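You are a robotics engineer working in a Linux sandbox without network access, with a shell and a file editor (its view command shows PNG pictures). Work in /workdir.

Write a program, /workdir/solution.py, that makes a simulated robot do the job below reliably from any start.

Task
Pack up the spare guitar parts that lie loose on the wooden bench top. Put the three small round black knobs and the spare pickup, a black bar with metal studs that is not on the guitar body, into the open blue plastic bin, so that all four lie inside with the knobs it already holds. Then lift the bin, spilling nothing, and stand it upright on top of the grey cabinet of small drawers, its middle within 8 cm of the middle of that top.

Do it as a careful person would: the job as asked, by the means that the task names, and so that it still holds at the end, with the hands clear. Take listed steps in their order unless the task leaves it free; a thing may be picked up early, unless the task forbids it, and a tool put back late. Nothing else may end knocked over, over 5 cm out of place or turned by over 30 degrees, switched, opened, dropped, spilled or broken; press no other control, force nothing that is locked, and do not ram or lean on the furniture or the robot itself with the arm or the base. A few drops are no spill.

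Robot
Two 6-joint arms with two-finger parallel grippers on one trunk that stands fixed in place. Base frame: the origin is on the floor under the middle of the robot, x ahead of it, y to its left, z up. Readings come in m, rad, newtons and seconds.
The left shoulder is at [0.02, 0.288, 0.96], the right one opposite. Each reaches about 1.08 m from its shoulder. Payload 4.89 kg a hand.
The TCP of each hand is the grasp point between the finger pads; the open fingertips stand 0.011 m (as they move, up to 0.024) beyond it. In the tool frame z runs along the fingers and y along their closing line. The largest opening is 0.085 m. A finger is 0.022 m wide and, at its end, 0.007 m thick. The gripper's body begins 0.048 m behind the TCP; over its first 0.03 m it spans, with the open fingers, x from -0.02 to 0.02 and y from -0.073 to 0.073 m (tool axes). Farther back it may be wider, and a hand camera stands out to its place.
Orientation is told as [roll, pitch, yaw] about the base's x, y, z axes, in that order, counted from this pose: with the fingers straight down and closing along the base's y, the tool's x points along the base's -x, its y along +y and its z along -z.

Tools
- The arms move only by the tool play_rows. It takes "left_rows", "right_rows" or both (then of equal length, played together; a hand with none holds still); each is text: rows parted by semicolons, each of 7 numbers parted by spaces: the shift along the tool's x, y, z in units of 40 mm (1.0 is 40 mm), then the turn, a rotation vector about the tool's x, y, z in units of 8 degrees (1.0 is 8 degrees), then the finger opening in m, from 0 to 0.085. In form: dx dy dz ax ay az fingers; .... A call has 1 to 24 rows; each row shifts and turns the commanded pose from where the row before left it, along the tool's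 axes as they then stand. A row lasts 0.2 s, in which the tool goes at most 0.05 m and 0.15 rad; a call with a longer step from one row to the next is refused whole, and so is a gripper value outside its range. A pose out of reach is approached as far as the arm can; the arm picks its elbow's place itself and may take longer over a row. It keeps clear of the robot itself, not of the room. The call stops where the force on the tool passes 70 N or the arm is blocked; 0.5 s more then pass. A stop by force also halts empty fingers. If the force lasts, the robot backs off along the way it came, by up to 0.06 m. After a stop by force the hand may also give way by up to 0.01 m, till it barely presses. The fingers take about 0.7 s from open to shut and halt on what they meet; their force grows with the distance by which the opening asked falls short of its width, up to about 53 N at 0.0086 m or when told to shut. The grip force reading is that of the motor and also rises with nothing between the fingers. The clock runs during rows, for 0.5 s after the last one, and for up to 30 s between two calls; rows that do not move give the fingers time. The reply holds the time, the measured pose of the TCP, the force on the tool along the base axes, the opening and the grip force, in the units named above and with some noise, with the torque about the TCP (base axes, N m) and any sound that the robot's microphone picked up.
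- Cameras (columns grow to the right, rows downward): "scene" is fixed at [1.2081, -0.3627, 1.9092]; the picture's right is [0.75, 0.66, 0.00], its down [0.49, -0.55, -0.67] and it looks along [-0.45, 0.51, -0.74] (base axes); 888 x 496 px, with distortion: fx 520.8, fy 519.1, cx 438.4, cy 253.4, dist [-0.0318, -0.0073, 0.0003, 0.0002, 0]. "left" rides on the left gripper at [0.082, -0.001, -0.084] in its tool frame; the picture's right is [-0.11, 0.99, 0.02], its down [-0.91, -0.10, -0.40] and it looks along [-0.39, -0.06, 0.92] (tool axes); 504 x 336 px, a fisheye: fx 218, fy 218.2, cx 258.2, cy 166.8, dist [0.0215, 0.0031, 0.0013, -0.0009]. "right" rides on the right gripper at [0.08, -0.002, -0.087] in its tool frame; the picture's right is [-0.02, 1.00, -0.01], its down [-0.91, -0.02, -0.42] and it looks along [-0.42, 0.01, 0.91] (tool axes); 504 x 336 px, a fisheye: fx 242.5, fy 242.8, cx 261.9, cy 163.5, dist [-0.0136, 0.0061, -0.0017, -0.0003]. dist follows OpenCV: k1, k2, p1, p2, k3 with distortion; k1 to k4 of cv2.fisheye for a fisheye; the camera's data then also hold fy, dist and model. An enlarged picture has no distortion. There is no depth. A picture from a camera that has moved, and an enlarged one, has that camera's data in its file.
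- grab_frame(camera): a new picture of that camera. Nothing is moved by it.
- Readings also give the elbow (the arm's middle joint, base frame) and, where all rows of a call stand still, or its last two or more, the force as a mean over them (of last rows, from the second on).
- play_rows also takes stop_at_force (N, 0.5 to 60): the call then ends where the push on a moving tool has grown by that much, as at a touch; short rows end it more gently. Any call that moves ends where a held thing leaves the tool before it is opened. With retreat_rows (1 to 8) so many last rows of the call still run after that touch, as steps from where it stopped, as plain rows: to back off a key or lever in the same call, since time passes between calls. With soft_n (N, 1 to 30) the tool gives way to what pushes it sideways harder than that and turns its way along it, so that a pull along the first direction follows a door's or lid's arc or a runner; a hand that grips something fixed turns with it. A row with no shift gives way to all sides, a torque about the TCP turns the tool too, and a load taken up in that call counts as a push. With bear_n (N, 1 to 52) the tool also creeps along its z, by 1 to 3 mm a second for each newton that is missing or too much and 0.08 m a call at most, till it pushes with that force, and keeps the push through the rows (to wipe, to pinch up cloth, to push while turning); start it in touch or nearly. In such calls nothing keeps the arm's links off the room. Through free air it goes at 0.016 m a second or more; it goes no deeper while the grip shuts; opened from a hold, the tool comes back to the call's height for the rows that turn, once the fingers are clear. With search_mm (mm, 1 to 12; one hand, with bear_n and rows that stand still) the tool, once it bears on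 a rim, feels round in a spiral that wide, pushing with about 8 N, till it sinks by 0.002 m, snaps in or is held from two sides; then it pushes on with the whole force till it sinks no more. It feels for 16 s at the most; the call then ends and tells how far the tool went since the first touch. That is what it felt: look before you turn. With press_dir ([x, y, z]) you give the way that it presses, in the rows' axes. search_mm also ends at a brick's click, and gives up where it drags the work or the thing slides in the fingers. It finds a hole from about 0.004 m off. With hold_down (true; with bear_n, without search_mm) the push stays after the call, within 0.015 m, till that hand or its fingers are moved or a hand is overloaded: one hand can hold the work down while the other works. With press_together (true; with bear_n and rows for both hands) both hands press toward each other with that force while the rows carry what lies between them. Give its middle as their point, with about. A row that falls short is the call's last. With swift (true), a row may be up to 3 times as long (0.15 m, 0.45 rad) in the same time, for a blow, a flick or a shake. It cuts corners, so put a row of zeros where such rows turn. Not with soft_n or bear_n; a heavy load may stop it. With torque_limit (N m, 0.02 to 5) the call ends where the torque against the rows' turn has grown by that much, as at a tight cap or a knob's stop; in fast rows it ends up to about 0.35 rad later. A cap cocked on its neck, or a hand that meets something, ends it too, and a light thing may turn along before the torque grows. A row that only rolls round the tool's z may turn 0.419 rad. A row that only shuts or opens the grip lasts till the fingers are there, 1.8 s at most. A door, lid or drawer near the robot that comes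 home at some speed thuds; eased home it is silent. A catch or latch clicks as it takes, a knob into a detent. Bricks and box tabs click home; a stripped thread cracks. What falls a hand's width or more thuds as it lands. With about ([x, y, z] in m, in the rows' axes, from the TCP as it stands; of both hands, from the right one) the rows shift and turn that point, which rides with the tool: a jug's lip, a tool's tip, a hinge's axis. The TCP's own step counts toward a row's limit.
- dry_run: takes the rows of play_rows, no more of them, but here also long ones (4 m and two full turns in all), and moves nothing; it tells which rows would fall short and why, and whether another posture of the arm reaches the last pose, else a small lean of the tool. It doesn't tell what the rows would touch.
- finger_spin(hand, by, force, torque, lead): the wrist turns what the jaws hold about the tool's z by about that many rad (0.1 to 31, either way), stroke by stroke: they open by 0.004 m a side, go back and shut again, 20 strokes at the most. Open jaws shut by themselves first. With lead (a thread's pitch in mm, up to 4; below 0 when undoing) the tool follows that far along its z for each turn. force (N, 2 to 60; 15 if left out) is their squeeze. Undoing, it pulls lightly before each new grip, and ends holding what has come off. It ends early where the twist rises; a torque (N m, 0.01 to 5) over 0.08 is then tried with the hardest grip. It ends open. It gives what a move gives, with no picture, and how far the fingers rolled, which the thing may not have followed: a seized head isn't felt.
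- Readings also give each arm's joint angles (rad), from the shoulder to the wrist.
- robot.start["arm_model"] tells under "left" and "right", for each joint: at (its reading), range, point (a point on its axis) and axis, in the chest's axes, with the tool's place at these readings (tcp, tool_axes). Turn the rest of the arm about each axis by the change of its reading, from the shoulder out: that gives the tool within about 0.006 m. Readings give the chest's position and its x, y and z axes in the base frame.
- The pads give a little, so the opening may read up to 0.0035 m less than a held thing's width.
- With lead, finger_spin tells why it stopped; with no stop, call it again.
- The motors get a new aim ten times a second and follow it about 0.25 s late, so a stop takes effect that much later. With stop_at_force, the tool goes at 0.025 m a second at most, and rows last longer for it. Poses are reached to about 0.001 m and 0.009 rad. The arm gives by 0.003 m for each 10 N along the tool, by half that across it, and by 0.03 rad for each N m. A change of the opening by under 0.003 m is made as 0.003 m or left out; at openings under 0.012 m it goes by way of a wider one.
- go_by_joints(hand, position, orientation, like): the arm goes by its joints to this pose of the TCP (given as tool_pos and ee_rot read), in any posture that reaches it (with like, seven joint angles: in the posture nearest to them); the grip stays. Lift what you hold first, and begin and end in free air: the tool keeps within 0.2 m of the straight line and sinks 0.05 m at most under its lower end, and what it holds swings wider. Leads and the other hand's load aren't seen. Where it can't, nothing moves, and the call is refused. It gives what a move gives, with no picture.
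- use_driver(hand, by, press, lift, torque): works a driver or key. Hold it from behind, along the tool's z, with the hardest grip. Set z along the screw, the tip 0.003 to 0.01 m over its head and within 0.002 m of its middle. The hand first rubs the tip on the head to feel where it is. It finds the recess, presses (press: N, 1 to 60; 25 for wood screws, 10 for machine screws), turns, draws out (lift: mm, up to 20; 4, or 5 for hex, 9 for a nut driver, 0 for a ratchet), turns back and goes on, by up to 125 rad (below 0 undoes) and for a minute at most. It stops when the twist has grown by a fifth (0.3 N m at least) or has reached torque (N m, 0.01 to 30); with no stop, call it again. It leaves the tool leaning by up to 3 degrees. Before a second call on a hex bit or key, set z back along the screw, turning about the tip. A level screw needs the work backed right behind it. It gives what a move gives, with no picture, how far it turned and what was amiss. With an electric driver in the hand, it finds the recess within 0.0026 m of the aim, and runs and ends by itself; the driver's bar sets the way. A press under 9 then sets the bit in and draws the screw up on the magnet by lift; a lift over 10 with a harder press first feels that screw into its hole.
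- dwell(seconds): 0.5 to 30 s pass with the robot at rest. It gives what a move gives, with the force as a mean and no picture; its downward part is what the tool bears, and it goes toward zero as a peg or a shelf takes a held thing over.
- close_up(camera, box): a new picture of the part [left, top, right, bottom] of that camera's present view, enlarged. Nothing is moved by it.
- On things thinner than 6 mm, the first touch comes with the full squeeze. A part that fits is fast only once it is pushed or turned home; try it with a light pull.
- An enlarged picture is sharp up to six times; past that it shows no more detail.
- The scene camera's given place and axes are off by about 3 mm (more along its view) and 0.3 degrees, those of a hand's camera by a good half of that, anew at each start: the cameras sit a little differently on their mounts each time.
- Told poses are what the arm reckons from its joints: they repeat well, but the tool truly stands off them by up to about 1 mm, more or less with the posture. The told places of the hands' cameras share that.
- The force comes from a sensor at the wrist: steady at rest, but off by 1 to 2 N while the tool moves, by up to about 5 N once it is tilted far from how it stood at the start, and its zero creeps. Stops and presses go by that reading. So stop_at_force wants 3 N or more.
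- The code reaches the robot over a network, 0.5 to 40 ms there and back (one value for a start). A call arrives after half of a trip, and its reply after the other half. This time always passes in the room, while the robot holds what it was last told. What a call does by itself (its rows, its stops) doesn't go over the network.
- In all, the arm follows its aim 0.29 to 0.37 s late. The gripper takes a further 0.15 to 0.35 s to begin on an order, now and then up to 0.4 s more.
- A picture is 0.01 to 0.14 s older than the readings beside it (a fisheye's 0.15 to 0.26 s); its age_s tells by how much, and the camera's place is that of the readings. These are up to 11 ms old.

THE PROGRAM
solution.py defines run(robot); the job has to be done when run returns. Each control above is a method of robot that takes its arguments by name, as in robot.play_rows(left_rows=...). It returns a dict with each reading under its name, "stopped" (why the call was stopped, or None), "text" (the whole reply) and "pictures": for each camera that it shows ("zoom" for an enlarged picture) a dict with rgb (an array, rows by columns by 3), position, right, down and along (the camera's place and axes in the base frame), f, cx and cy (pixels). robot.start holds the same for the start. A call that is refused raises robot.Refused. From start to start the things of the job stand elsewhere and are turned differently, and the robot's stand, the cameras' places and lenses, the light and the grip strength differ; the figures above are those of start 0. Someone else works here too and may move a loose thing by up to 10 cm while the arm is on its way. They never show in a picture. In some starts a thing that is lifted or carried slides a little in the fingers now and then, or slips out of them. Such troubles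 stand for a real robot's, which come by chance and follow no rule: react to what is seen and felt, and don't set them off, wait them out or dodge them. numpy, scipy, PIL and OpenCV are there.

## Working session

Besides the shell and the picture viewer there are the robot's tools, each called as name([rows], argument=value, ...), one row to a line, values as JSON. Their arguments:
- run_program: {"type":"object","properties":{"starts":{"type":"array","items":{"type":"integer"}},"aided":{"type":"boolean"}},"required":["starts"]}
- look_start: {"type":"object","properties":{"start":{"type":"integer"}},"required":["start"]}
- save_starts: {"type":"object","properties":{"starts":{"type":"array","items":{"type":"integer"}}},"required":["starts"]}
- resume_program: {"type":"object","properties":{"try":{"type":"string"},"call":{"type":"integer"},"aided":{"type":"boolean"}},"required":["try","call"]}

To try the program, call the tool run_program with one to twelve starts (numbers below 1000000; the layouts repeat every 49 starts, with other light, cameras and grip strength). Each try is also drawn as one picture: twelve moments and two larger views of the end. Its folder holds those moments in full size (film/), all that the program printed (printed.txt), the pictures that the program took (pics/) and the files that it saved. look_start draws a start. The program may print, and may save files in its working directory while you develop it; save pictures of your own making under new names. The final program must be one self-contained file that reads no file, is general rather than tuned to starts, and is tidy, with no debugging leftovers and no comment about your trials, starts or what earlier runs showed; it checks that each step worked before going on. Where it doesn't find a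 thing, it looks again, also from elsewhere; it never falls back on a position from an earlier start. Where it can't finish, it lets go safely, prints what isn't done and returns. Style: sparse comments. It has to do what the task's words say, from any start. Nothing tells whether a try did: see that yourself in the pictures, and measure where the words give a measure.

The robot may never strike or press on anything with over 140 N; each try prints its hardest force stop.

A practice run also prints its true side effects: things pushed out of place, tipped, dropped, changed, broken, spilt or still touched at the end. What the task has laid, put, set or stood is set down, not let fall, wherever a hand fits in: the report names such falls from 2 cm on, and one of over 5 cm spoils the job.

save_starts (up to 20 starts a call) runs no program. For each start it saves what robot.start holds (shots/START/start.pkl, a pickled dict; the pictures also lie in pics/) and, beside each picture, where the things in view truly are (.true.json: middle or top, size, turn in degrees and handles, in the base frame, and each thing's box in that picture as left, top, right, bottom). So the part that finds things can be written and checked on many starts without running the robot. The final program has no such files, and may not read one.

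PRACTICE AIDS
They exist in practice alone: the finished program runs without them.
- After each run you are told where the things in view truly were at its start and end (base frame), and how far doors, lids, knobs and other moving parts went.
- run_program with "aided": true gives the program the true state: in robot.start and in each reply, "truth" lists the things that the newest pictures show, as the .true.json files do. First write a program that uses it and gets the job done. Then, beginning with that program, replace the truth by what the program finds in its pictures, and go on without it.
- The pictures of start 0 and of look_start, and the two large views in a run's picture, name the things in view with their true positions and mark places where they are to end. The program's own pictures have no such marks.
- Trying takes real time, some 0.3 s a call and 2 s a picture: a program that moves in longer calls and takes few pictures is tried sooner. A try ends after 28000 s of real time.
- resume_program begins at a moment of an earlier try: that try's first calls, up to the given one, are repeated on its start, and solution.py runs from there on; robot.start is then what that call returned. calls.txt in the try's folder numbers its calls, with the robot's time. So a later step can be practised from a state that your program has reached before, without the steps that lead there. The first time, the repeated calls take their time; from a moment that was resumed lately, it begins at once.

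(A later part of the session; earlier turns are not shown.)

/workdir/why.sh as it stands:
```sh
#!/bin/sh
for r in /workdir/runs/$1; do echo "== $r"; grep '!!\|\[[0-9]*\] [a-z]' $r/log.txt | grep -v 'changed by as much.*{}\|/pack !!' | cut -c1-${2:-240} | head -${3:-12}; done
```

run_program(starts=[7,2,6,19,26,9], aided=true)

```text
start 7: the program ran to its end; ended at 491 s after 304 calls; force stops 3, the hardest at 106 N; side effects: the hand isn't clear of knob bin; picture: runs/011_start7/film.png
truly, at the start (base frame, m): control knob middle [0.327, 0.054, 0.895], turned -140.0 degrees; knob bin middle [0.605, -0.175, 0.952], turned -64.0 degrees; control knob middle [0.256, 0.194, 0.895], turned 117.0 degrees; control knob middle [0.407, -0.066, 0.895], turned 169.0 degrees; spare pickup middle [0.546, 0.055, 0.896], turned 40.0 degrees; parts cabinet top top [0.989, 0.622, 1.201], turned -47.0 degrees
truly, at the end (base frame, m): control knob middle [0.975, 0.726, 1.214], turned 145.0 degrees; knob bin middle [1.042, 0.664, 1.267], turned 35.0 degrees; control knob middle [1.0, 0.762, 1.214], turned 33.0 degrees; spare pickup middle [1.015, 0.724, 1.215], turned -142.0 degrees; parts cabinet top top [0.989, 0.622, 1.201], turned -47.0 degrees; tone capacitor middle [0.914, 0.631, 1.131], turned -47.0 degrees; top second parts cabinet drawer middle [0.95, 0.655, 1.146], slid to 0.0 (shut 0.0, open 0.131); potentiometer middle [0.846, 0.707, 1.143], turned -47.0 degrees; top left parts cabinet drawer middle [0.88, 0.729, 1.146], slid to 0.0 (shut 0.0, open 0.131); tone capacitor middle [0.953, 0.648, 1.131], turned -22.0 degrees; potentiometer middle [0.884, 0.724, 1.143], turned -22.0 degrees; barrel knob middle [1.002, 0.65, 1.212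], turned -42.0 degrees; dome knob middle [1.024, 0.679, 1.215], turned 5.0 degrees; second second parts cabinet drawer middle [0.95, 0.655, 1.07], slid to 0.0 (shut 0.0, open 0.131); thumb rest middle [0.918, 0.631, 1.058], turned -53.0 degrees; second left parts cabinet drawer middle [0.88, 0.729, 1.07], slid to 0.0 (shut 0.0, open 0.131)
truly, parts that move: E tuning key turns from 0 (shut) to 360 (open) degrees: -0 at the start, -0 to -0 on the way, -0 at the end; A tuning key turns from 0 (shut) to 360 (open) degrees: -0 at the start, -0 to -0 on the way, -0 at the end; D tuning key turns from 0 (shut) to 360 (open) degrees: -0 at the start, -0 to -0 on the way, -0 at the end; G tuning key turns from 0 (shut) to 360 (open) degrees: -0 at the start, -0 to -0 on the way, -0 at the end; winder crank turns from 0 (shut) to 360 (open) degrees: 0 at the start, 0 to 0 on the way, 0 at the end; winder bobbin turns from 0 (shut) to 360 (open) degrees: 0 at the start, 0 to 0 on the way, 0 at the end; top left parts cabinet drawer slides from 0 (shut) to 131 (open) mm: 0 at the start, 0 to 0 on the way, 0 at the end; top second parts cabinet drawer slides from 0 (shut) to 131 (open) mm: 0 at the start, 0 to 0 on the way, 0 at the end
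Setback: the knob slipped out of the fingers.
Setback: the knob has not arrived in the bin.
Setback: the bin is not where it was last seen.
Setback: the left arm did not arrive (stopped in row 16 (left hand): the force on the tool passed its limit at 106 N (the readings are from after the stop); the commanded pose is now the measured one).
Setback: the left arm did not arrive (out of reach).
Setback: the left arm did not arrive (stopped in row 5 (left hand): the force on the tool passed its limit at 71 N (the readings are from after the stop); the commanded pose is now the measured one).

start 2: the program ran to its end; ended at 1544 s after 1129 calls; force stops 1, the hardest at 129 N; side effects: none; picture: runs/011_start2/film.png
truly, at the start (base frame, m): control knob middle [0.457, 0.412, 0.891], turned -162.0 degrees; knob bin middle [0.845, -0.208, 0.948], turned 42.0 degrees; control knob middle [0.406, 0.161, 0.891], turned 75.0 degrees; control knob middle [0.443, 0.121, 0.891], turned 104.0 degrees; spare pickup middle [0.538, 0.158, 0.892], turned 7.0 degrees; parts cabinet top top [1.016, 0.654, 1.195], turned -44.0 degrees
truly, at the end (base frame, m): control knob middle [0.457, 0.412, 0.891], turned -162.0 degrees; knob bin middle [0.845, -0.208, 0.948], turned 42.0 degrees; control knob middle [0.804, -0.159, 0.895], turned -65.0 degrees; control knob middle [0.801, -0.131, 0.895], turned 138.0 degrees; spare pickup middle [0.538, 0.158, 0.892], turned 7.0 degrees; parts cabinet top top [1.016, 0.654, 1.195], turned -44.0 degrees; dome knob middle [0.83, -0.194, 0.896], turned 11.0 degrees; barrel knob middle [0.811, -0.225, 0.893], turned -36.0 degrees; skirted knob middle [0.862, -0.168, 0.894], turned 58.0 degrees; skirted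 knob middle [0.836, -0.255, 0.894], turned -177.0 degrees; barrel knob middle [0.863, -0.226, 0.893], turned -130.0 degrees; dome knob middle [0.896, -0.209, 0.896], turned -83.0 degrees; dome knob middle [0.863, -0.289, 0.896], turned 42.0 degrees; skirted knob middle [0.901, -0.264, 0.894], turned 89.0 degrees; barrel knob middle [0.929, -0.246, 0.893], turned 136.0 degrees; bass neck middle [0.781, 0.067, 0.904], turned -44.0 degrees
truly, parts that move: E tuning key turns from 0 (shut) to 360 (open) degrees: -0 at the start, -0 to -0 on the way, -0 at the end; A tuning key turns from 0 (shut) to 360 (open) degrees: -0 at the start, -0 to -0 on the way, -0 at the end; D tuning key turns from 0 (shut) to 360 (open) degrees: -0 at the start, -0 to -0 on the way, -0 at the end; G tuning key turns from 0 (shut) to 360 (open) degrees: -0 at the start, -0 to -0 on the way, -0 at the end; winder crank turns from 0 (shut) to 360 (open) degrees: 0 at the start, 0 to 0 on the way, 0 at the end; winder bobbin turns from 0 (shut) to 360 (open) degrees: 0 at the start, 0 to 0 on the way, 0 at the end; top left parts cabinet drawer slides from 0 (shut) to 130 (open) mm: 0 at the start, 0 to 0 on the way, 0 at the end; top second parts cabinet drawer slides from 0 (shut) to 130 (open) mm: 0 at the start, 0 to 0 on the way, 0 at the end
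Setback: no loose knob was found.
Setback: no loose knob was found.
Setback: no loose knob was found.
Setback: no loose knob was found.
Setback: no loose knob was found.
Setback: no loose knob was found.

start 6: the program ran to its end; ended at 439 s after 246 calls; force stops 0; side effects: none; picture: runs/011_start6/film.png
truly, at the start (base frame, m): control knob middle [0.445, 0.083, 0.922], turned 98.0 degrees; knob bin middle [0.702, -0.097, 0.981], turned -35.0 degrees; control knob middle [0.37, 0.107, 0.922], turned 101.0 degrees; control knob middle [0.444, 0.196, 0.922], turned -116.0 degrees; spare pickup middle [0.501, -0.068, 0.923], turned -2.0 degrees; parts cabinet top top [1.013, 0.713, 1.236], turned -45.0 degrees
truly, at the end (base frame, m): control knob middle [1.03, 0.798, 1.249], turned 133.0 degrees; knob bin middle [1.001, 0.705, 1.303], turned -37.0 degrees; control knob middle [1.086, 0.75, 1.249], turned -38.0 degrees; spare pickup middle [1.047, 0.744, 1.25], turned 144.0 degrees; skirted knob middle [0.951, 0.705, 1.248], turned 104.0 degrees; barrel knob middle [0.978, 0.737, 1.247], turned -115.0 degrees; winder crank middle [0.739, 0.532, 1.075], turned to 0.0 degrees (shut 0.0, open 360.0); dome knob middle [1.013, 0.723, 1.25], turned -68.0 degrees; sanding block middle [1.123, 0.625, 1.574], turned -46.0 degrees; tone capacitor middle [0.937, 0.721, 1.164], turned -45.0 degrees; potentiometer middle [0.864, 0.796, 1.178], turned -45.0 degrees; skirted knob middle [1.046, 0.696, 1.248], turned -21.0 degrees; strap button middle [1.01, 0.647, 1.167], turned -45.0 degrees; top second parts cabinet drawer middle [0.972, 0.746, 1.18], slid to 0.0 (shut 0.0, open 0.134); top left parts cabinet drawer middle [0.899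, 0.82, 1.18], slid to 0.0 (shut 0.0, open 0.134); potentiometer middle [0.903, 0.814, 1.178], turned -20.0 degrees
truly, parts that move: E tuning key turns from 0 (shut) to 360 (open) degrees: -0 at the start, -0 to -0 on the way, -0 at the end; A tuning key turns from 0 (shut) to 360 (open) degrees: -0 at the start, -0 to -0 on the way, -0 at the end; D tuning key turns from 0 (shut) to 360 (open) degrees: -0 at the start, -0 to -0 on the way, -0 at the end; G tuning key turns from 0 (shut) to 360 (open) degrees: -0 at the start, -0 to -0 on the way, -0 at the end; winder crank turns from 0 (shut) to 360 (open) degrees: 0 at the start, 0 to 0 on the way, 0 at the end; winder bobbin turns from 0 (shut) to 360 (open) degrees: 0 at the start, 0 to 0 on the way, 0 at the end; top second parts cabinet drawer slides from 0 (shut) to 134 (open) mm: 0 at the start, 0 to 0 on the way, 0 at the end; top left parts cabinet drawer slides from 0 (shut) to 134 (open) mm: 0 at the start, 0 to 0 on the way, 0 at the end
Setback: the left arm did not arrive (out of reach).
Setback: the left arm did not arrive (out of reach).

start 19: the program ran to its end; ended at 329 s after 209 calls; force stops 0; side effects: none; picture: runs/011_start19/film.png
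truly, at the start (base frame, m): control knob middle [0.572, 0.434, 0.839], turned 148.0 degrees; knob bin middle [0.691, -0.053, 0.892], turned 49.0 degrees; control knob middle [0.468, 0.187, 0.839], turned -59.0 degrees; control knob middle [0.422, 0.123, 0.839], turned 75.0 degrees; spare pickup middle [0.402, 0.069, 0.84], turned 133.0 degrees; parts cabinet top top [0.968, 0.701, 1.124], turned -43.0 degrees
truly, at the end (base frame, m): knob bin middle [0.969, 0.706, 1.185], turned 78.0 degrees; control knob middle [0.898, 0.724, 1.136], turned -103.0 degrees; control knob middle [0.901, 0.752, 1.136], turned -4.0 degrees; spare pickup middle [0.931, 0.718, 1.137], turned 78.0 degrees; parts cabinet top top [0.968, 0.701, 1.124], turned -43.0 degrees; potentiometer middle [0.83, 0.771, 1.069], turned -43.0 degrees; dome knob middle [0.954, 0.707, 1.137], turned 47.0 degrees; top left parts cabinet drawer middle [0.861, 0.794, 1.073], slid to 0.0 (shut 0.0, open 0.122); winder crank middle [0.724, 0.527, 0.978], turned to 0.0 degrees (shut 0.0, open 360.0); tone capacitor middle [0.89, 0.722, 1.059], turned -25.0 degrees; potentiometer middle [0.865, 0.789, 1.069], turned -18.0 degrees; skirted knob middle [0.96, 0.746, 1.135], turned 94.0 degrees; sanding block middle [1.07, 0.624, 1.431], turned -44.0 degrees; top second parts cabinet drawer middle [0.93, 0.729, 1.073], slid to 0.0 (shut 0.0, open 0.122); barrel knob middle [0.993, 0.702, 1.134], turned -94.0 degrees; winder bobbin middle [0.65, 0.596, 0.939], turned to 0.0 degrees (shut 0.0, open 360.0)
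truly, parts that move: E tuning key turns from 0 (shut) to 360 (open) degrees: -0 at the start, -0 to -0 on the way, -0 at the end; A tuning key turns from 0 (shut) to 360 (open) degrees: -0 at the start, -0 to -0 on the way, -0 at the end; D tuning key turns from 0 (shut) to 360 (open) degrees: -0 at the start, -0 to -0 on the way, -0 at the end; G tuning key turns from 0 (shut) to 360 (open) degrees: -0 at the start, -0 to -0 on the way, -0 at the end; winder crank turns from 0 (shut) to 360 (open) degrees: 0 at the start, 0 to 0 on the way, 0 at the end; winder bobbin turns from 0 (shut) to 360 (open) degrees: 0 at the start, 0 to 0 on the way, 0 at the end; top left parts cabinet drawer slides from 0 (shut) to 122 (open) mm: 0 at the start, 0 to 0 on the way, 0 at the end; top second parts cabinet drawer slides from 0 (shut) to 122 (open) mm: 0 at the start, 0 to 0 on the way, 0 at the end
Setback: the knob has moved.
Setback: the pickup was not gripped.

start 26: the program ran to its end; ended at 101 s after 75 calls; force stops 0; side effects: none; picture: runs/011_start26/film.png
truly, at the start (base frame, m): control knob middle [0.464, 0.708, 0.928], turned 87.0 degrees; knob bin middle [0.985, 0.273, 0.986], turned -117.0 degrees; control knob middle [0.386, 0.389, 0.928], turned 15.0 degrees; control knob middle [0.542, 0.366, 0.928], turned 108.0 degrees; spare pickup middle [0.736, 0.411, 0.929], turned -22.0 degrees; parts cabinet top top [0.645, 1.167, 1.24], turned -4.0 degrees
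truly, at the end (base frame, m): control knob middle [0.464, 0.708, 0.928], turned 87.0 degrees; knob bin middle [0.985, 0.273, 0.986], turned -117.0 degrees; control knob middle [0.386, 0.389, 0.928], turned 15.0 degrees; control knob middle [0.542, 0.366, 0.928], turned 108.0 degrees; spare pickup middle [0.736, 0.411, 0.929], turned -22.0 degrees; parts cabinet top top [0.645, 1.167, 1.24], turned -4.0 degrees; winder bobbin middle [0.448, 0.858, 1.037], turned to 0.0 degrees (shut 0.0, open 360.0); winder crank middle [0.559, 0.851, 1.08], turned to 0.0 degrees (shut 0.0, open 360.0); G tuning key middle [0.439, 0.641, 0.932], turned to -0.0 degrees (shut 0.0, open 360.0); D tuning key middle [0.485, 0.638, 0.932], turned to -0.0 degrees (shut 0.0, open 360.0); A tuning key middle [0.532, 0.635, 0.932], turned to -0.0 degrees (shut 0.0, open 360.0); E tuning key middle [0.578, 0.632, 0.932], turned to -0.0 degrees (shut 0.0, open 360.0); screw dish middle [0.748, 0.8, 0.942], turned 28.0 degrees; bottle of fretboard oil middle [0.062, 0.734, 1.107], turned -62.0 degrees; pickup magnet middle [0.483, 1.13, 1.09], turned -10.0 degrees; polishing rag middle [0.718, 0.963, 0.923], its own corners [[0.661, 0.903, 0.92], [0.667, 0.901, 0.922], [0.667, 0.904, 0.924], [0.662, 0.908, 0.926]], 27% lying open
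truly, parts that move: E tuning key turns from 0 (shut) to 360 (open) degrees: -0 at the start, -0 to -0 on the way, -0 at the end; A tuning key turns from 0 (shut) to 360 (open) degrees: -0 at the start, -0 to -0 on the way, -0 at the end; D tuning key turns from 0 (shut) to 360 (open) degrees: -0 at the start, -0 to -0 on the way, -0 at the end; G tuning key turns from 0 (shut) to 360 (open) degrees: -0 at the start, -0 to -0 on the way, -0 at the end; winder crank turns from 0 (shut) to 360 (open) degrees: 0 at the start, 0 to 0 on the way, 0 at the end; top left parts cabinet drawer slides from 0 (shut) to 134 (open) mm: 0 at the start, 0 to 0 on the way, 0 at the end; winder bobbin turns from 0 (shut) to 360 (open) degrees: 0 at the start, 0 to 0 on the way, 0 at the end; top second parts cabinet drawer slides from 0 (shut) to 134 (open) mm: 0 at the start, 0 to 0 on the way, 0 at the end
Setback: a knob lies where no hand can take it to the bin.
Setback: a knob lies where no hand can take it to the bin.
Setback: a knob lies where no hand can take it to the bin.
Setback: a knob lies where no hand can take it to the bin.
Setback: a knob lies where no hand can take it to the bin.
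Setback: a knob lies where no hand can take it to the bin.

start 9: the program ran to its end; ended at 443 s after 243 calls; force stops 0; side effects: none; picture: runs/011_start9/film.png
truly, at the start (base frame, m): control knob middle [0.383, 0.077, 0.911], turned 101.0 degrees; knob bin middle [0.634, -0.154, 0.969], turned 132.0 degrees; control knob middle [0.215, 0.25, 0.911], turned -40.0 degrees; control knob middle [0.442, 0.185, 0.911], turned -135.0 degrees; spare pickup middle [0.485, 0.087, 0.912], turned 85.0 degrees; parts cabinet top top [1.01, 0.62, 1.22], turned -50.0 degrees
truly, at the end (base frame, m): control knob middle [1.091, 0.696, 1.233], turned 25.0 degrees; knob bin middle [1.008, 0.618, 1.286], turned -73.0 degrees; control knob middle [1.109, 0.627, 1.233], turned -37.0 degrees; control knob middle [1.094, 0.663, 1.233], turned -80.0 degrees; spare pickup middle [1.07, 0.62, 1.234], turned 109.0 degrees; parts cabinet top top [1.01, 0.62, 1.22], turned -50.0 degrees; barrel knob middle [0.937, 0.557, 1.231], turned 22.0 degrees; skirted knob middle [0.933, 0.59, 1.232], turned -26.0 degrees; dome knob middle [0.985, 0.571, 1.235], turned 162.0 degrees; barrel knob middle [0.985, 0.609, 1.231], turned 115.0 degrees; winder crank middle [0.725, 0.466, 1.062], turned to 0.0 degrees (shut 0.0, open 360.0); sanding block middle [1.11, 0.524, 1.552], turned -51.0 degrees; tone capacitor middle [0.952, 0.605, 1.15], turned -64.0 degrees; potentiometer middle [0.871, 0.714, 1.162], turned -50.0 degrees; skirted knob middle [1.04, 0.586, 1.232], turned -56.0 degrees; barrel knob middle [1.009, 0.657, 1.231], turned -151.0 degrees
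truly, parts that move: E tuning key turns from 0 (shut) to 360 (open) degrees: -0 at the start, -0 to -0 on the way, -0 at the end; A tuning key turns from 0 (shut) to 360 (open) degrees: -0 at the start, -0 to -0 on the way, -0 at the end; D tuning key turns from 0 (shut) to 360 (open) degrees: -0 at the start, -0 to -0 on the way, -0 at the end; G tuning key turns from 0 (shut) to 360 (open) degrees: -0 at the start, -0 to -0 on the way, -0 at the end; winder crank turns from 0 (shut) to 360 (open) degrees: 0 at the start, 0 to 0 on the way, 0 at the end; winder bobbin turns from 0 (shut) to 360 (open) degrees: 0 at the start, 0 to 0 on the way, 0 at the end; top third parts cabinet drawer slides from 0 (shut) to 132 (open) mm: 0 at the start, 0 to 0 on the way, 0 at the end
Setback: the left arm did not arrive (stopped in row 20 (left hand): the held thing left the tool; the commanded pose is now the measured one).
Setback: the knob has not arrived in the bin.
Setback: the right arm did not arrive (stopped in row 6 (right hand): the held thing left the tool; the commanded pose is now the measured one).
Setback: the knob has not arrived in the bin.
```

```bash
cd /workdir && ls && wc -l src/*.py && ./why.sh '011_*' 200 30
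```

```text
build.sh
dev
mont.py
pics
runs
shots
solution.py
src
start0
summ.py
view
why.sh
   28 src/00_head.py
  174 src/10_geometry.py
  128 src/20_view.py
   61 src/21_bin.py
  104 src/22_bench.py
   62 src/23_cabinet.py
   91 src/24_parts.py
  191 src/30_arm.py
  182 src/40_plans.py
  427 src/50_job.py
 1448 total
== /workdir/runs/011_start19
  163 p40 /pack/pick !! the knob has moved
  222 p53 /pack/pick !! the pickup was not gripped
== /workdir/runs/011_start2
   [187] play_rows stopped in row 2 (right hand): the force on the tool passed its limit at 129 N (the readings are fro {}
   [189] play_rows  {}
   [195] play_rows  {}
   [196] dwell  {}
   [197] play_rows  {}
   [202] play_rows  {}
   [206] play_rows  {}
   [209] play_rows  {}
   [211] play_rows  {}
   [212] dwell  {}
   [218] play_rows  {}
   [219] play_rows  {}
   [223] play_rows  {}
   [224] dwell  {}
   [226] play_rows  {}
   [228] dwell  {}
   [230] play_rows  {}
   [231] dwell  {}
   [233] play_rows  {}
   [234] dwell  {}
   [236] play_rows  {}
   [237] dwell  {}
   [240] play_rows  {}
   [241] dwell  {}
   [243] play_rows  {}
   [244] dwell  {}
   [247] play_rows  {}
   [248] dwell  {}
   [250] play_rows  {}
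   [251] dwell  {}
== /workdir/runs/011_start26
== /workdir/runs/011_start6
   [348] play_rows  {'left hand out of reach, approached as far as the arm can': "row 11 (row 11: the arm would meet the robot's body; short by 0.007 m and 0.052 rad)"}
  348 p62 /shelve_bin/carry_bin !! the left arm did not arrive (out of reach)
  348 p62 /shelve_bin !! the left arm did not arrive (out of reach)
   [358] play_rows  {'left hand out of reach, approached as far as the arm can': "row 11 (row 11: the arm would meet the robot's body; short by 0.013 m and 0.105 rad)"}
  358 p64 /shelve_bin/carry_bin !! the left arm did not arrive (out of reach)
  358 p64 /shelve_bin !! the left arm did not arrive (out of reach)
== /workdir/runs/011_start7
   [156] play_rows stopped in row 1 (left hand): the force on the tool passed its limit at 70 N (the readings are from  {}
   [159] play_rows  {}
   [164] play_rows  {}
   [165] play_rows  {}
   [166] dwell  {}
   [167] play_rows  {}
   [173] play_rows  {}
   [174] play_rows  {}
  174 p38 /pack/put_in_bin !! the knob slipped out of the fingers
   [176] play_rows  {}
   [178] play_rows  {}
   [184] play_rows  {}
   [189] play_rows  {}
   [194] play_rows  {}
   [195] dwell  {}
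  195 p40 /confirm !! the knob has not arrived in the bin
   [196] play_rows  {}
   [199] play_rows  {}
   [200] dwell  {}
   [203] play_rows  {}
   [204] dwell  {}
   [205] dwell  {}
   [207] play_rows  {}
   [211] play_rows  {}
   [212] play_rows  {}
   [215] play_rows  {}
   [220] play_rows  {}
   [221] dwell  {}
   [222] play_rows  {}
   [227] play_rows  {}
== /workdir/runs/011_start9
   [125] play_rows stopped in row 20 (left hand): the held thing left the tool; the commanded pose is now the measured  {'heard': 'thud'}
  125 p30 /pack/put_in_bin !! the left arm did not arrive (stopped in row 20 (left hand): the held thing left the tool; the commanded pose is now the measured one)
  138 p32 /confirm !! the knob has not arrived in the bin
   [228] play_rows stopped in row 6 (right hand): the held thing left the tool; the commanded pose is now the measured  {}
  228 p43 /pack/pick !! the right arm did not arrive (stopped in row 6 (right hand): the held thing left the tool; the commanded pose is now the measured one)
  236 p45 /confirm !! the knob has not arrived in the bin
```

```bash
cd /workdir && cat src/00_head.py src/10_geometry.py src/30_arm.py
```

```text
"""Pack the loose knobs and the spare pickup into the blue bin and stand the bin on the drawer cabinet.

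A pose is [x, y, z, yaw, lean, roll]; a positive lean points the fingers towards the yaw direction.
Shapes are given at a nominal size; their scale and all places are measured in each run.
"""
from collections import namedtuple
from dataclasses import dataclass, replace

import cv2
import numpy as np
from scipy import ndimage, optimize
from scipy.spatial.transform import Rotation

UP = np.array([0.0, 0.0, 1.0])
FINGERS_DOWN = np.diag([-1.0, 1.0, -1.0])
DEG = np.pi / 180

BIN_X, BIN_Y, BIN_RIM, BIN_LIP = 0.124, 0.0785, 0.132, 0.073  # half length, half width, heights; +x is the low front
BIN_WALL, BIN_RETURN = 0.003, 0.012
CABINET_X, CABINET_Y, CABINET_HEIGHT = 0.21, 0.083, 0.312  # half length, half depth, height; -y is the drawer side
KNOB_RADIUS, KNOB_HEIGHT = 0.0125, 0.017
PICKUP_X, PICKUP_Y, PICKUP_HEIGHT = 0.0495, 0.01, 0.019


class Setback(Exception):
    """A step did not work as planned."""


# ---------------------------------------------------------------- geometry

def wrap(angle):
    return (angle + np.pi) % (2 * np.pi) - np.pi


def heading(angle):
    return np.stack([np.cos(angle), np.sin(angle), np.zeros_like(angle)], -1)


def unit(v):
    return v / (np.linalg.norm(v, axis=-1, keepdims=True) + 1e-12)


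def level_distance(a, b):
    return np.linalg.norm(a[..., :2] - b[..., :2], axis=-1)


def grid(*ranges):
    return np.stack(np.meshgrid(*ranges, indexing="ij"), -1).astype(float)


def combinations(*ranges):
    return grid(*ranges).reshape(-1, len(ranges))


def rotation(angles):
    angles = np.asarray(angles, float)
    flat = Rotation.from_euler("ZYX", angles.reshape(-1, 3) * [1, -1, 1]).as_matrix()
    return flat.reshape(angles.shape[:-1] + (3, 3))


def tool_axes(pose):
    return rotation(pose[..., 3:]) @ FINGERS_DOWN


def tool_to_world(pose, points):
    return points @ np.swapaxes(tool_axes(pose), -1, -2) + pose[..., None, :3]


def world_to_tool(pose, points):
    return (points - pose[:3]) @ tool_axes(pose)


def shifted(pose, shift):
    pose = np.array(pose, float)
    pose[..., :3] += shift
    return pose


def at_height(pose, z):
    pose = np.array(pose, float)
    pose[..., 2] = z
    return pose


def polyline(corners, step):
    corners = np.asarray(corners, float)
    legs = [np.linspace(a, b, int(np.linalg.norm(b - a) / step) + 1, endpoint=False)
            for a, b in zip(corners, corners[1:])]
    return np.vstack(legs + [corners[-1:]])


def edge_samples(edges, step):
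    """Points inside the given segments, with the direction of the segment at each."""
    points, directions = [], []
    for a, b in np.asarray(edges, float):
        count = int(np.linalg.norm(b - a) / step) + 1
        points.append(a + (b - a) * (np.arange(count)[:, None] + 0.5) / count)
        directions.append(np.tile(unit(b - a), (count, 1)))
    return np.vstack(points), np.vstack(directions)


def box_distance(points, low, high):
    outside = np.maximum(np.asarray(low) - points, points - np.asarray(high))
    return np.linalg.norm(np.maximum(outside, 0), axis=-1) + np.minimum(outside.max(-1), 0)


@dataclass
class Body:
    """A rigid thing: the middle of its foot, its [yaw, lean, roll] and its scale."""
    foot: np.ndarray
    angles: np.ndarray
    scale: float

    @classmethod
    def upright(cls, foot, yaw, scale):
        return cls(np.array(foot, float), np.array([yaw, 0.0, 0.0]), scale)

    @property
    def yaw(self):
        return self.angles[0]

    def to_world(self, points):
        return np.asarray(points) * self.scale @ rotation(self.angles).T + self.foot

    def to_local(self, points):
        return (points - self.foot) @ rotation(self.angles) / self.scale

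    def nudged(self, change):
        return Body(self.foot + change[:3], self.angles + change[3:6], self.scale + change[6])


def carried_along(pose, before, after):
    """The pose that stands to the upright body `after` as this one does to `before`."""
    return np.array([*after.to_world(before.to_local(pose[:3])), pose[3] + after.yaw - before.yaw, *pose[4:]])


def moved_with(body, start, end):
    """The upright body after the hand has taken it from one pose to another of the same lean."""
    foot = tool_to_world(end, world_to_tool(start, body.foot[None]))[0]
    return Body.upright(foot, body.yaw + end[3] - start[3], body.scale)


def tip_length(opening):
    """How far the fingertips stand beyond the TCP."""
    return np.sqrt(0.0571 ** 2 - (opening / 2 - 0.0055) ** 2) - 0.0332


def finger_points(opening):
    """Outline of the finger on the tool's +y side."""
    tip, pad = tip_length(opening), opening / 2
    knuckle_y = np.interp(opening, [0, 0.03, 0.085], [0.0615, 0.0655, 0.069])
    knuckle_z = np.interp(opening, [0, 0.085], [-0.063, -0.086])
    outer = polyline([(0.011, pad, tip - 0.037), (0.011, pad, tip), (0.011, pad + 0.007, tip),
                      (0.009, pad + 0.014, tip - 0.006), (0.013, pad + 0.014, tip - 0.036),
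                      (0.013, pad + 0.031, tip - 0.047), (0.013, knuckle_y, knuckle_z + 0.004),
                      (0.013, knuckle_y, knuckle_z - 0.004), (0.015, 0.04, -0.095)], 0.01)
    inner = polyline([(0.0195, pad + 0.012, tip - 0.04), (0.0195, 0.02, -0.08)], 0.01)
    half = np.vstack([outer, inner])
    return np.vstack([half, half * [-1, 1, 1]])


def hand_points(opening, lens):
    """Outline of the whole hand in tool axes: fingers, palm, body, connector box and camera."""
    finger = finger_points(opening)
    palm = [polyline([(side * 0.014, y, -0.048), (side * 0.02, y, -0.078)], 0.01)
            for side in (-1, 1) for y in (-0.016, 0, 0.016)]
    body = [0.039 * heading(np.arange(16) * np.pi / 8) + UP * z for z in (-0.1, -0.115, -0.13, -0.16, -0.2)]
    connector = combinations([-0.056], [-0.018, 0, 0.018], [-0.081, -0.094, -0.107, -0.12])
    camera = [lens + polyline([(-0.045, y, -0.028), (-0.015, y, -0.006), (0.009, y, 0.005), (0.02, y, -0.018)], 0.01)
              for y in (-0.015, 0, 0.015)]
    return np.vstack([finger, finger * [1, -1, 1], *palm, *body, connector, *camera])


def bin_faces():
    x, y, rim, lip, inner = BIN_X, BIN_Y, BIN_RIM, BIN_LIP, BIN_Y - BIN_RETURN
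    return [[(-x, -y, 0), (x, -y, 0), (x, y, 0), (-x, y, 0)],
            [(-x, -y, 0), (-x, y, 0), (-x, y, rim), (-x, -y, rim)],
            [(-x, y, 0), (x, y, 0), (x, y, rim), (-x, y, rim)],
            [(-x, -y, 0), (x, -y, 0), (x, -y, rim), (-x, -y, rim)],
            [(x, -y, 0), (x, y, 0), (x, y, rim), (x, inner, rim), (x, inner, lip),
             (x, -inner, lip), (x, -inner, rim), (x, -y, rim)]]


BIN_OUTLINES = [polyline(face + face[:1], 0.02) for face in bin_faces()]
BIN_EDGES = edge_samples(sorted({tuple(sorted(edge)) for face in bin_faces()
                                 for edge in zip(face, face[1:] + face[:1])}), 0.008)


def distance_to_bin_walls(bin_, points):
    local = bin_.to_local(points)
    local[..., 1] = abs(local[..., 1])
    walls = [((-BIN_X, BIN_Y - BIN_WALL, 0), (BIN_X, BIN_Y, BIN_RIM)),
             ((-BIN_X, -BIN_Y, 0), (BIN_WALL - BIN_X, BIN_Y, BIN_RIM)),
             ((BIN_X - BIN_WALL, -BIN_Y, 0), (BIN_X, BIN_Y, BIN_LIP)),
             ((BIN_X - BIN_WALL, BIN_Y - BIN_RETURN, 0), (BIN_X, BIN_Y, BIN_RIM))]
    return bin_.scale * np.min([box_distance(local, *wall) for wall in walls], axis=0)


def distance_to_bin(bin_, points):
    return bin_.scale * box_distance(bin_.to_local(points), (-BIN_X, -BIN_Y, -1), (BIN_X, BIN_Y, BIN_RIM))


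# ---------------------------------------------------------------- the arms

Posture = namedtuple("Posture", "bearing radius spare swing twist joints")


class Arm:
    def __init__(self, robot, name):
        self.robot, self.name = robot, name
        self.side = 1 if name == "left" else -1
        self.reading = robot.start
        model = robot.start["arm_model"][name]
        point, axis = np.array(model["point"]), np.array(model["axis"])
        self.base = point[0] + robot.start["chest position"]
        self.upper_arm, self.forearm = (np.linalg.norm(np.cross(point[b] - point[a], axis[1]))
                                        for a, b in ((1, 3), (3, 4)))
        self.wrist_offset = abs((point[5] - point[0]) @ axis[1])
        self.wrist_length = abs((point[6] - point[4]) @ axis[5])
        self.hand_length = abs((model["tcp"] - point[5]) @ axis[6])
        self.pose = self.measured
        self.opening = 0.085
        self.last_bearing = 110 * DEG
        self.posts = np.array([self.base * [1, -1, 1]])  # the feet of upright lines to keep away from
        self.unreached = []
        self.lens = (robot.start["pictures"][name]["position"] - self.pose[:3]) @ tool_axes(self.pose)

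    @property
    def measured(self):
        roll, pitch, yaw = self.reading[self.name + "_ee_rot"]
        return np.array([*self.reading[self.name + "_tool_pos"], yaw, -pitch, roll])

    @property
    def width(self):
        return self.reading[self.name + "_width"]

    def outline(self, opening):
        return hand_points(opening, self.lens)

    def posture(self, poses):
        """Elbow-up inverse kinematics: the arm's bearing, its spare reach, two wrist angles and wrist points."""
        axes = tool_axes(poses)
        x, z = axes[..., 0], axes[..., 2]
        wrist = poses[..., :3] - self.hand_length * z - self.base
        radius = np.hypot(wrist[..., 0], wrist[..., 1])
        bearing = np.arctan2(wrist[..., 1], wrist[..., 0])
        bearing = bearing + self.side * np.arcsin(np.minimum(self.wrist_offset / radius, 1))
        ahead, aside = heading(bearing), heading(bearing + np.pi / 2)
        link = unit(np.cross(z, aside))
        forearm_end = wrist - self.wrist_length * link + self.side * self.wrist_offset * aside
        return Posture(bearing=bearing, radius=radius,
                       spare=self.upper_arm + self.forearm - np.linalg.norm(forearm_end, axis=-1),
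                       swing=np.arcsin(np.clip((z * aside).sum(-1), -1, 1)),
                       twist=np.arctan2((x * np.cross(z, link)).sum(-1), -(x * link).sum(-1)),
                       joints=np.stack([wrist, wrist - self.wrist_length * link, forearm_end], -2) + self.base)

    def slack(self, poses):
        """How comfortably poses are reached, roughly in metres; negative where they are not."""
        posture = self.posture(poses)
        hand = tool_to_world(poses, np.array([0 * self.lens, self.lens]))
        to_posts = np.concatenate([hand, posture.joints], -2)[..., None, :] - self.posts
        to_posts[..., 2] = np.minimum(to_posts[..., 2], 0)
        unlike = [level_distance(poses, pose) + 0.1 * abs(wrap(poses[..., 3:] - pose[3:])).sum(-1) - 0.05
                  for pose in self.unreached[-3:]]
        return np.min([posture.spare - 0.008,
                       0.4 * (posture.radius - 0.225),
                       level_distance(hand, self.base).min(-1) - 0.2,
                       posture.joints[..., 0, 0] - 0.16,
                       0.1 * (62 * DEG - abs(posture.swing)),
                       0.1 * (165 * DEG - abs(posture.twist)),
                       0.2 * (66 * DEG + self.side * posture.bearing),
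                       0.2 * (self.last_bearing - self.side * posture.bearing),
                       np.linalg.norm(to_posts, axis=-1).min((-2, -1)) - 0.21,
                       *unlike], axis=0)

    def keep_shoulder_off(self, bench, margin):
        """Limit the outward swing where it would bring the shoulder's housing against the bench's edge."""
        depth = max(self.base[2] - bench.height - margin, 0)
        half_width = np.sqrt(max(0.06 ** 2 - depth ** 2, 0))
        bearings = np.arange(0, 110) * DEG
        housing = (self.base + (0.197 + margin) * heading(self.side * (bearings - np.pi / 2))
                   + half_width * heading(self.side * bearings))
        self.last_bearing = bearings[(bench.from_edge(housing) > 0) & (half_width > 0)].min(initial=110 * DEG)

    @property
    def rest_pose(self):
        direction = self.side * min(25 * DEG, self.last_bearing - 27 * DEG)
        return np.array([*(self.base + 0.35 * heading(direction) + 0.5 * UP), direction, 0, 0])

    def resting_posts(self):
        """Where the hand and the upper arm rise up when the arm rests."""
        inward = heading(self.posture(self.rest_pose).bearing - self.side * np.pi / 2)
        return np.array([self.rest_pose[:3], self.base + 0.15 * inward])

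    def unwound(self, pose):
        """The same pose, with the yaw that the last joint reaches without passing its limit."""
        posture = self.posture(pose)
        yaw = posture.bearing + posture.twist
        return np.array([*pose[:3], yaw + wrap(pose[3] - yaw), *pose[4:]])

    def route(self, poses, step):
        """Poses one row apart along straight legs, bent where these would leave the arm's reach."""
        corners = [self.unwound(np.asarray(pose, float)) for pose in poses]
        path = np.vstack([np.linspace(a, b, 60) for a, b in zip(corners, corners[1:])])
        ends = self.posture(path[[0, -1]])
        for _ in range(4):
            posture = self.posture(path)
            push = (np.minimum(posture.spare - min(0.012, *ends.spare), 0)
                    - np.minimum(posture.radius - min(0.34, *ends.radius), 0))
            path[:, :3] += push[:, None] * heading(posture.bearing)
        changes = np.diff(path, axis=0)
        effort = np.maximum(np.linalg.norm(changes[:, :3], axis=1), abs(changes[:, 3:]).sum(1) / 3.2) / step
        progress = np.concatenate([[0], np.cumsum(effort + 1e-9)])
        marks = np.linspace(0, progress[-1], int(progress[-1]) + 2)
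        return np.stack([np.interp(marks, progress, column) for column in path.T], 1)

    def _play(self, path, **options):
        axes = tool_axes(path)
        shifts = np.einsum("ni,nij->nj", np.diff(path[:, :3], axis=0), axes[:-1]) / 0.04
        turns = Rotation.from_matrix(np.swapaxes(axes[:-1], 1, 2) @ axes[1:]).as_rotvec() / (8 * DEG)
        rows = ";".join(" ".join(f"{value:.5f}" for value in (*shift, *turn, self.opening))
                        for shift, turn in zip(shifts, turns))
        self.reading = self.robot.play_rows(**{self.name + "_rows": rows}, **options)
        miss = self.measured - path[-1]
        miss[3:] = wrap(miss[3:])
        arrived = not self.reading["stopped"] and abs(miss[:3]).max() < 0.006 and abs(miss[3:]).max() < 0.06
        # Rows build on the commanded pose, which the readings only show with the joints' play.
        self.pose = path[-1] + (0.25 if arrived else 1) * miss
        return arrived

    def try_go(self, *poses, step=0.04, **options):
        path = self.route([self.pose, *poses], step)
        return all(self._play(path[i:i + 25], **options) for i in range(0, len(path) - 1, 24))

    def go(self, *poses, **options):
        if not self.try_go(*poses, **options):
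            if not self.reading["stopped"]:
                self.unreached.append(poses[-1])
            raise Setback(f"the {self.name} arm did not arrive ({self.reading['stopped'] or 'out of reach'})")

    def hanging(self, pose):
        """How far the hand reaches below the TCP."""
        return pose[2] - tool_to_world(pose, self.outline(0.02))[:, 2].min()

    def travel(self, pose, height):
        """Go by a way on which the whole hand keeps above this height."""
        top = max(height + max(self.hanging(self.pose), self.hanging(pose)), self.pose[2], pose[2])
        self.go(at_height(self.pose, top), at_height(pose, top), pose)

    def feel_down(self, pose, force=4):
        """Go down until something is touched; returns the height that was left."""
        self.try_go(pose, step=0.005, stop_at_force=force)
        return self.pose[2] - pose[2]

    def grip(self, opening):
        self.opening = float(np.clip(opening, 0, 0.085))
        self._play(np.tile(self.pose, (3, 1)))
        return self.width

    def upward_force(self):
        self.reading = self.robot.dwell(seconds=0.6)
        return self.reading[self.name + "_force"][2]

    def view(self, picture, held=()):
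        finger = finger_points(self.width)
        clouds = [finger, finger * [1, -1, 1], combinations([-0.02, 0.02], [-0.04, 0.04], [-0.048, -0.08]), *held]
        return View(picture, [tool_to_world(self.measured, cloud) for cloud in clouds])

    def look(self, held=()):
        self.reading = self.robot.dwell(seconds=0.5)
        return self.view(self.robot.grab_frame(camera=self.name)["pictures"][self.name], held)

    def zoom(self, target, radius):
        """An enlarged picture of the ball of this radius around the target."""
        wide = self.look()
        middle, half = wide.project(target), wide.focal[0] * np.arctan(radius / np.linalg.norm(target - wide.position))
        box = np.clip([*(middle - half), *(middle + half)], 0, np.tile(wide.clear.shape[::-1], 2) - 1)
        return self.view(self.robot.close_up(camera=self.name, box=[int(v) for v in box])["pictures"]["zoom"])

    def viewpoint(self, target, direction, distance, lowest):
        """The cost and pose of the best view of the target, past the fingers and nearly along the direction."""
        angles = combinations(np.arange(-180, 180, 15), np.arange(-50, 71, 10), np.arange(-40, 41, 10)) * DEG
        axes = rotation(angles) @ FINGERS_DOWN
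        sight = axes @ [-np.sin(11 * DEG), 0, np.cos(11 * DEG)]
        poses = np.hstack([target - distance * sight - axes @ self.lens, angles])
        twist = self.posture(poses).twist
        cost = (np.arccos(np.clip(sight @ unit(direction), -1, 1)) + 0.15 * abs(angles[:, 2])
                + 0.04 * abs(twist - self.posture(self.pose).twist) + 0.02 * abs(twist)
                + 2 * np.maximum(-self.side * poses[:, 1] - 0.1 * poses[:, 0], 0))
        cost[(self.slack(poses) < 0.005) | (poses[:, 2] < lowest)] = np.inf
        return cost.min(), poses[cost.argmin()]
```

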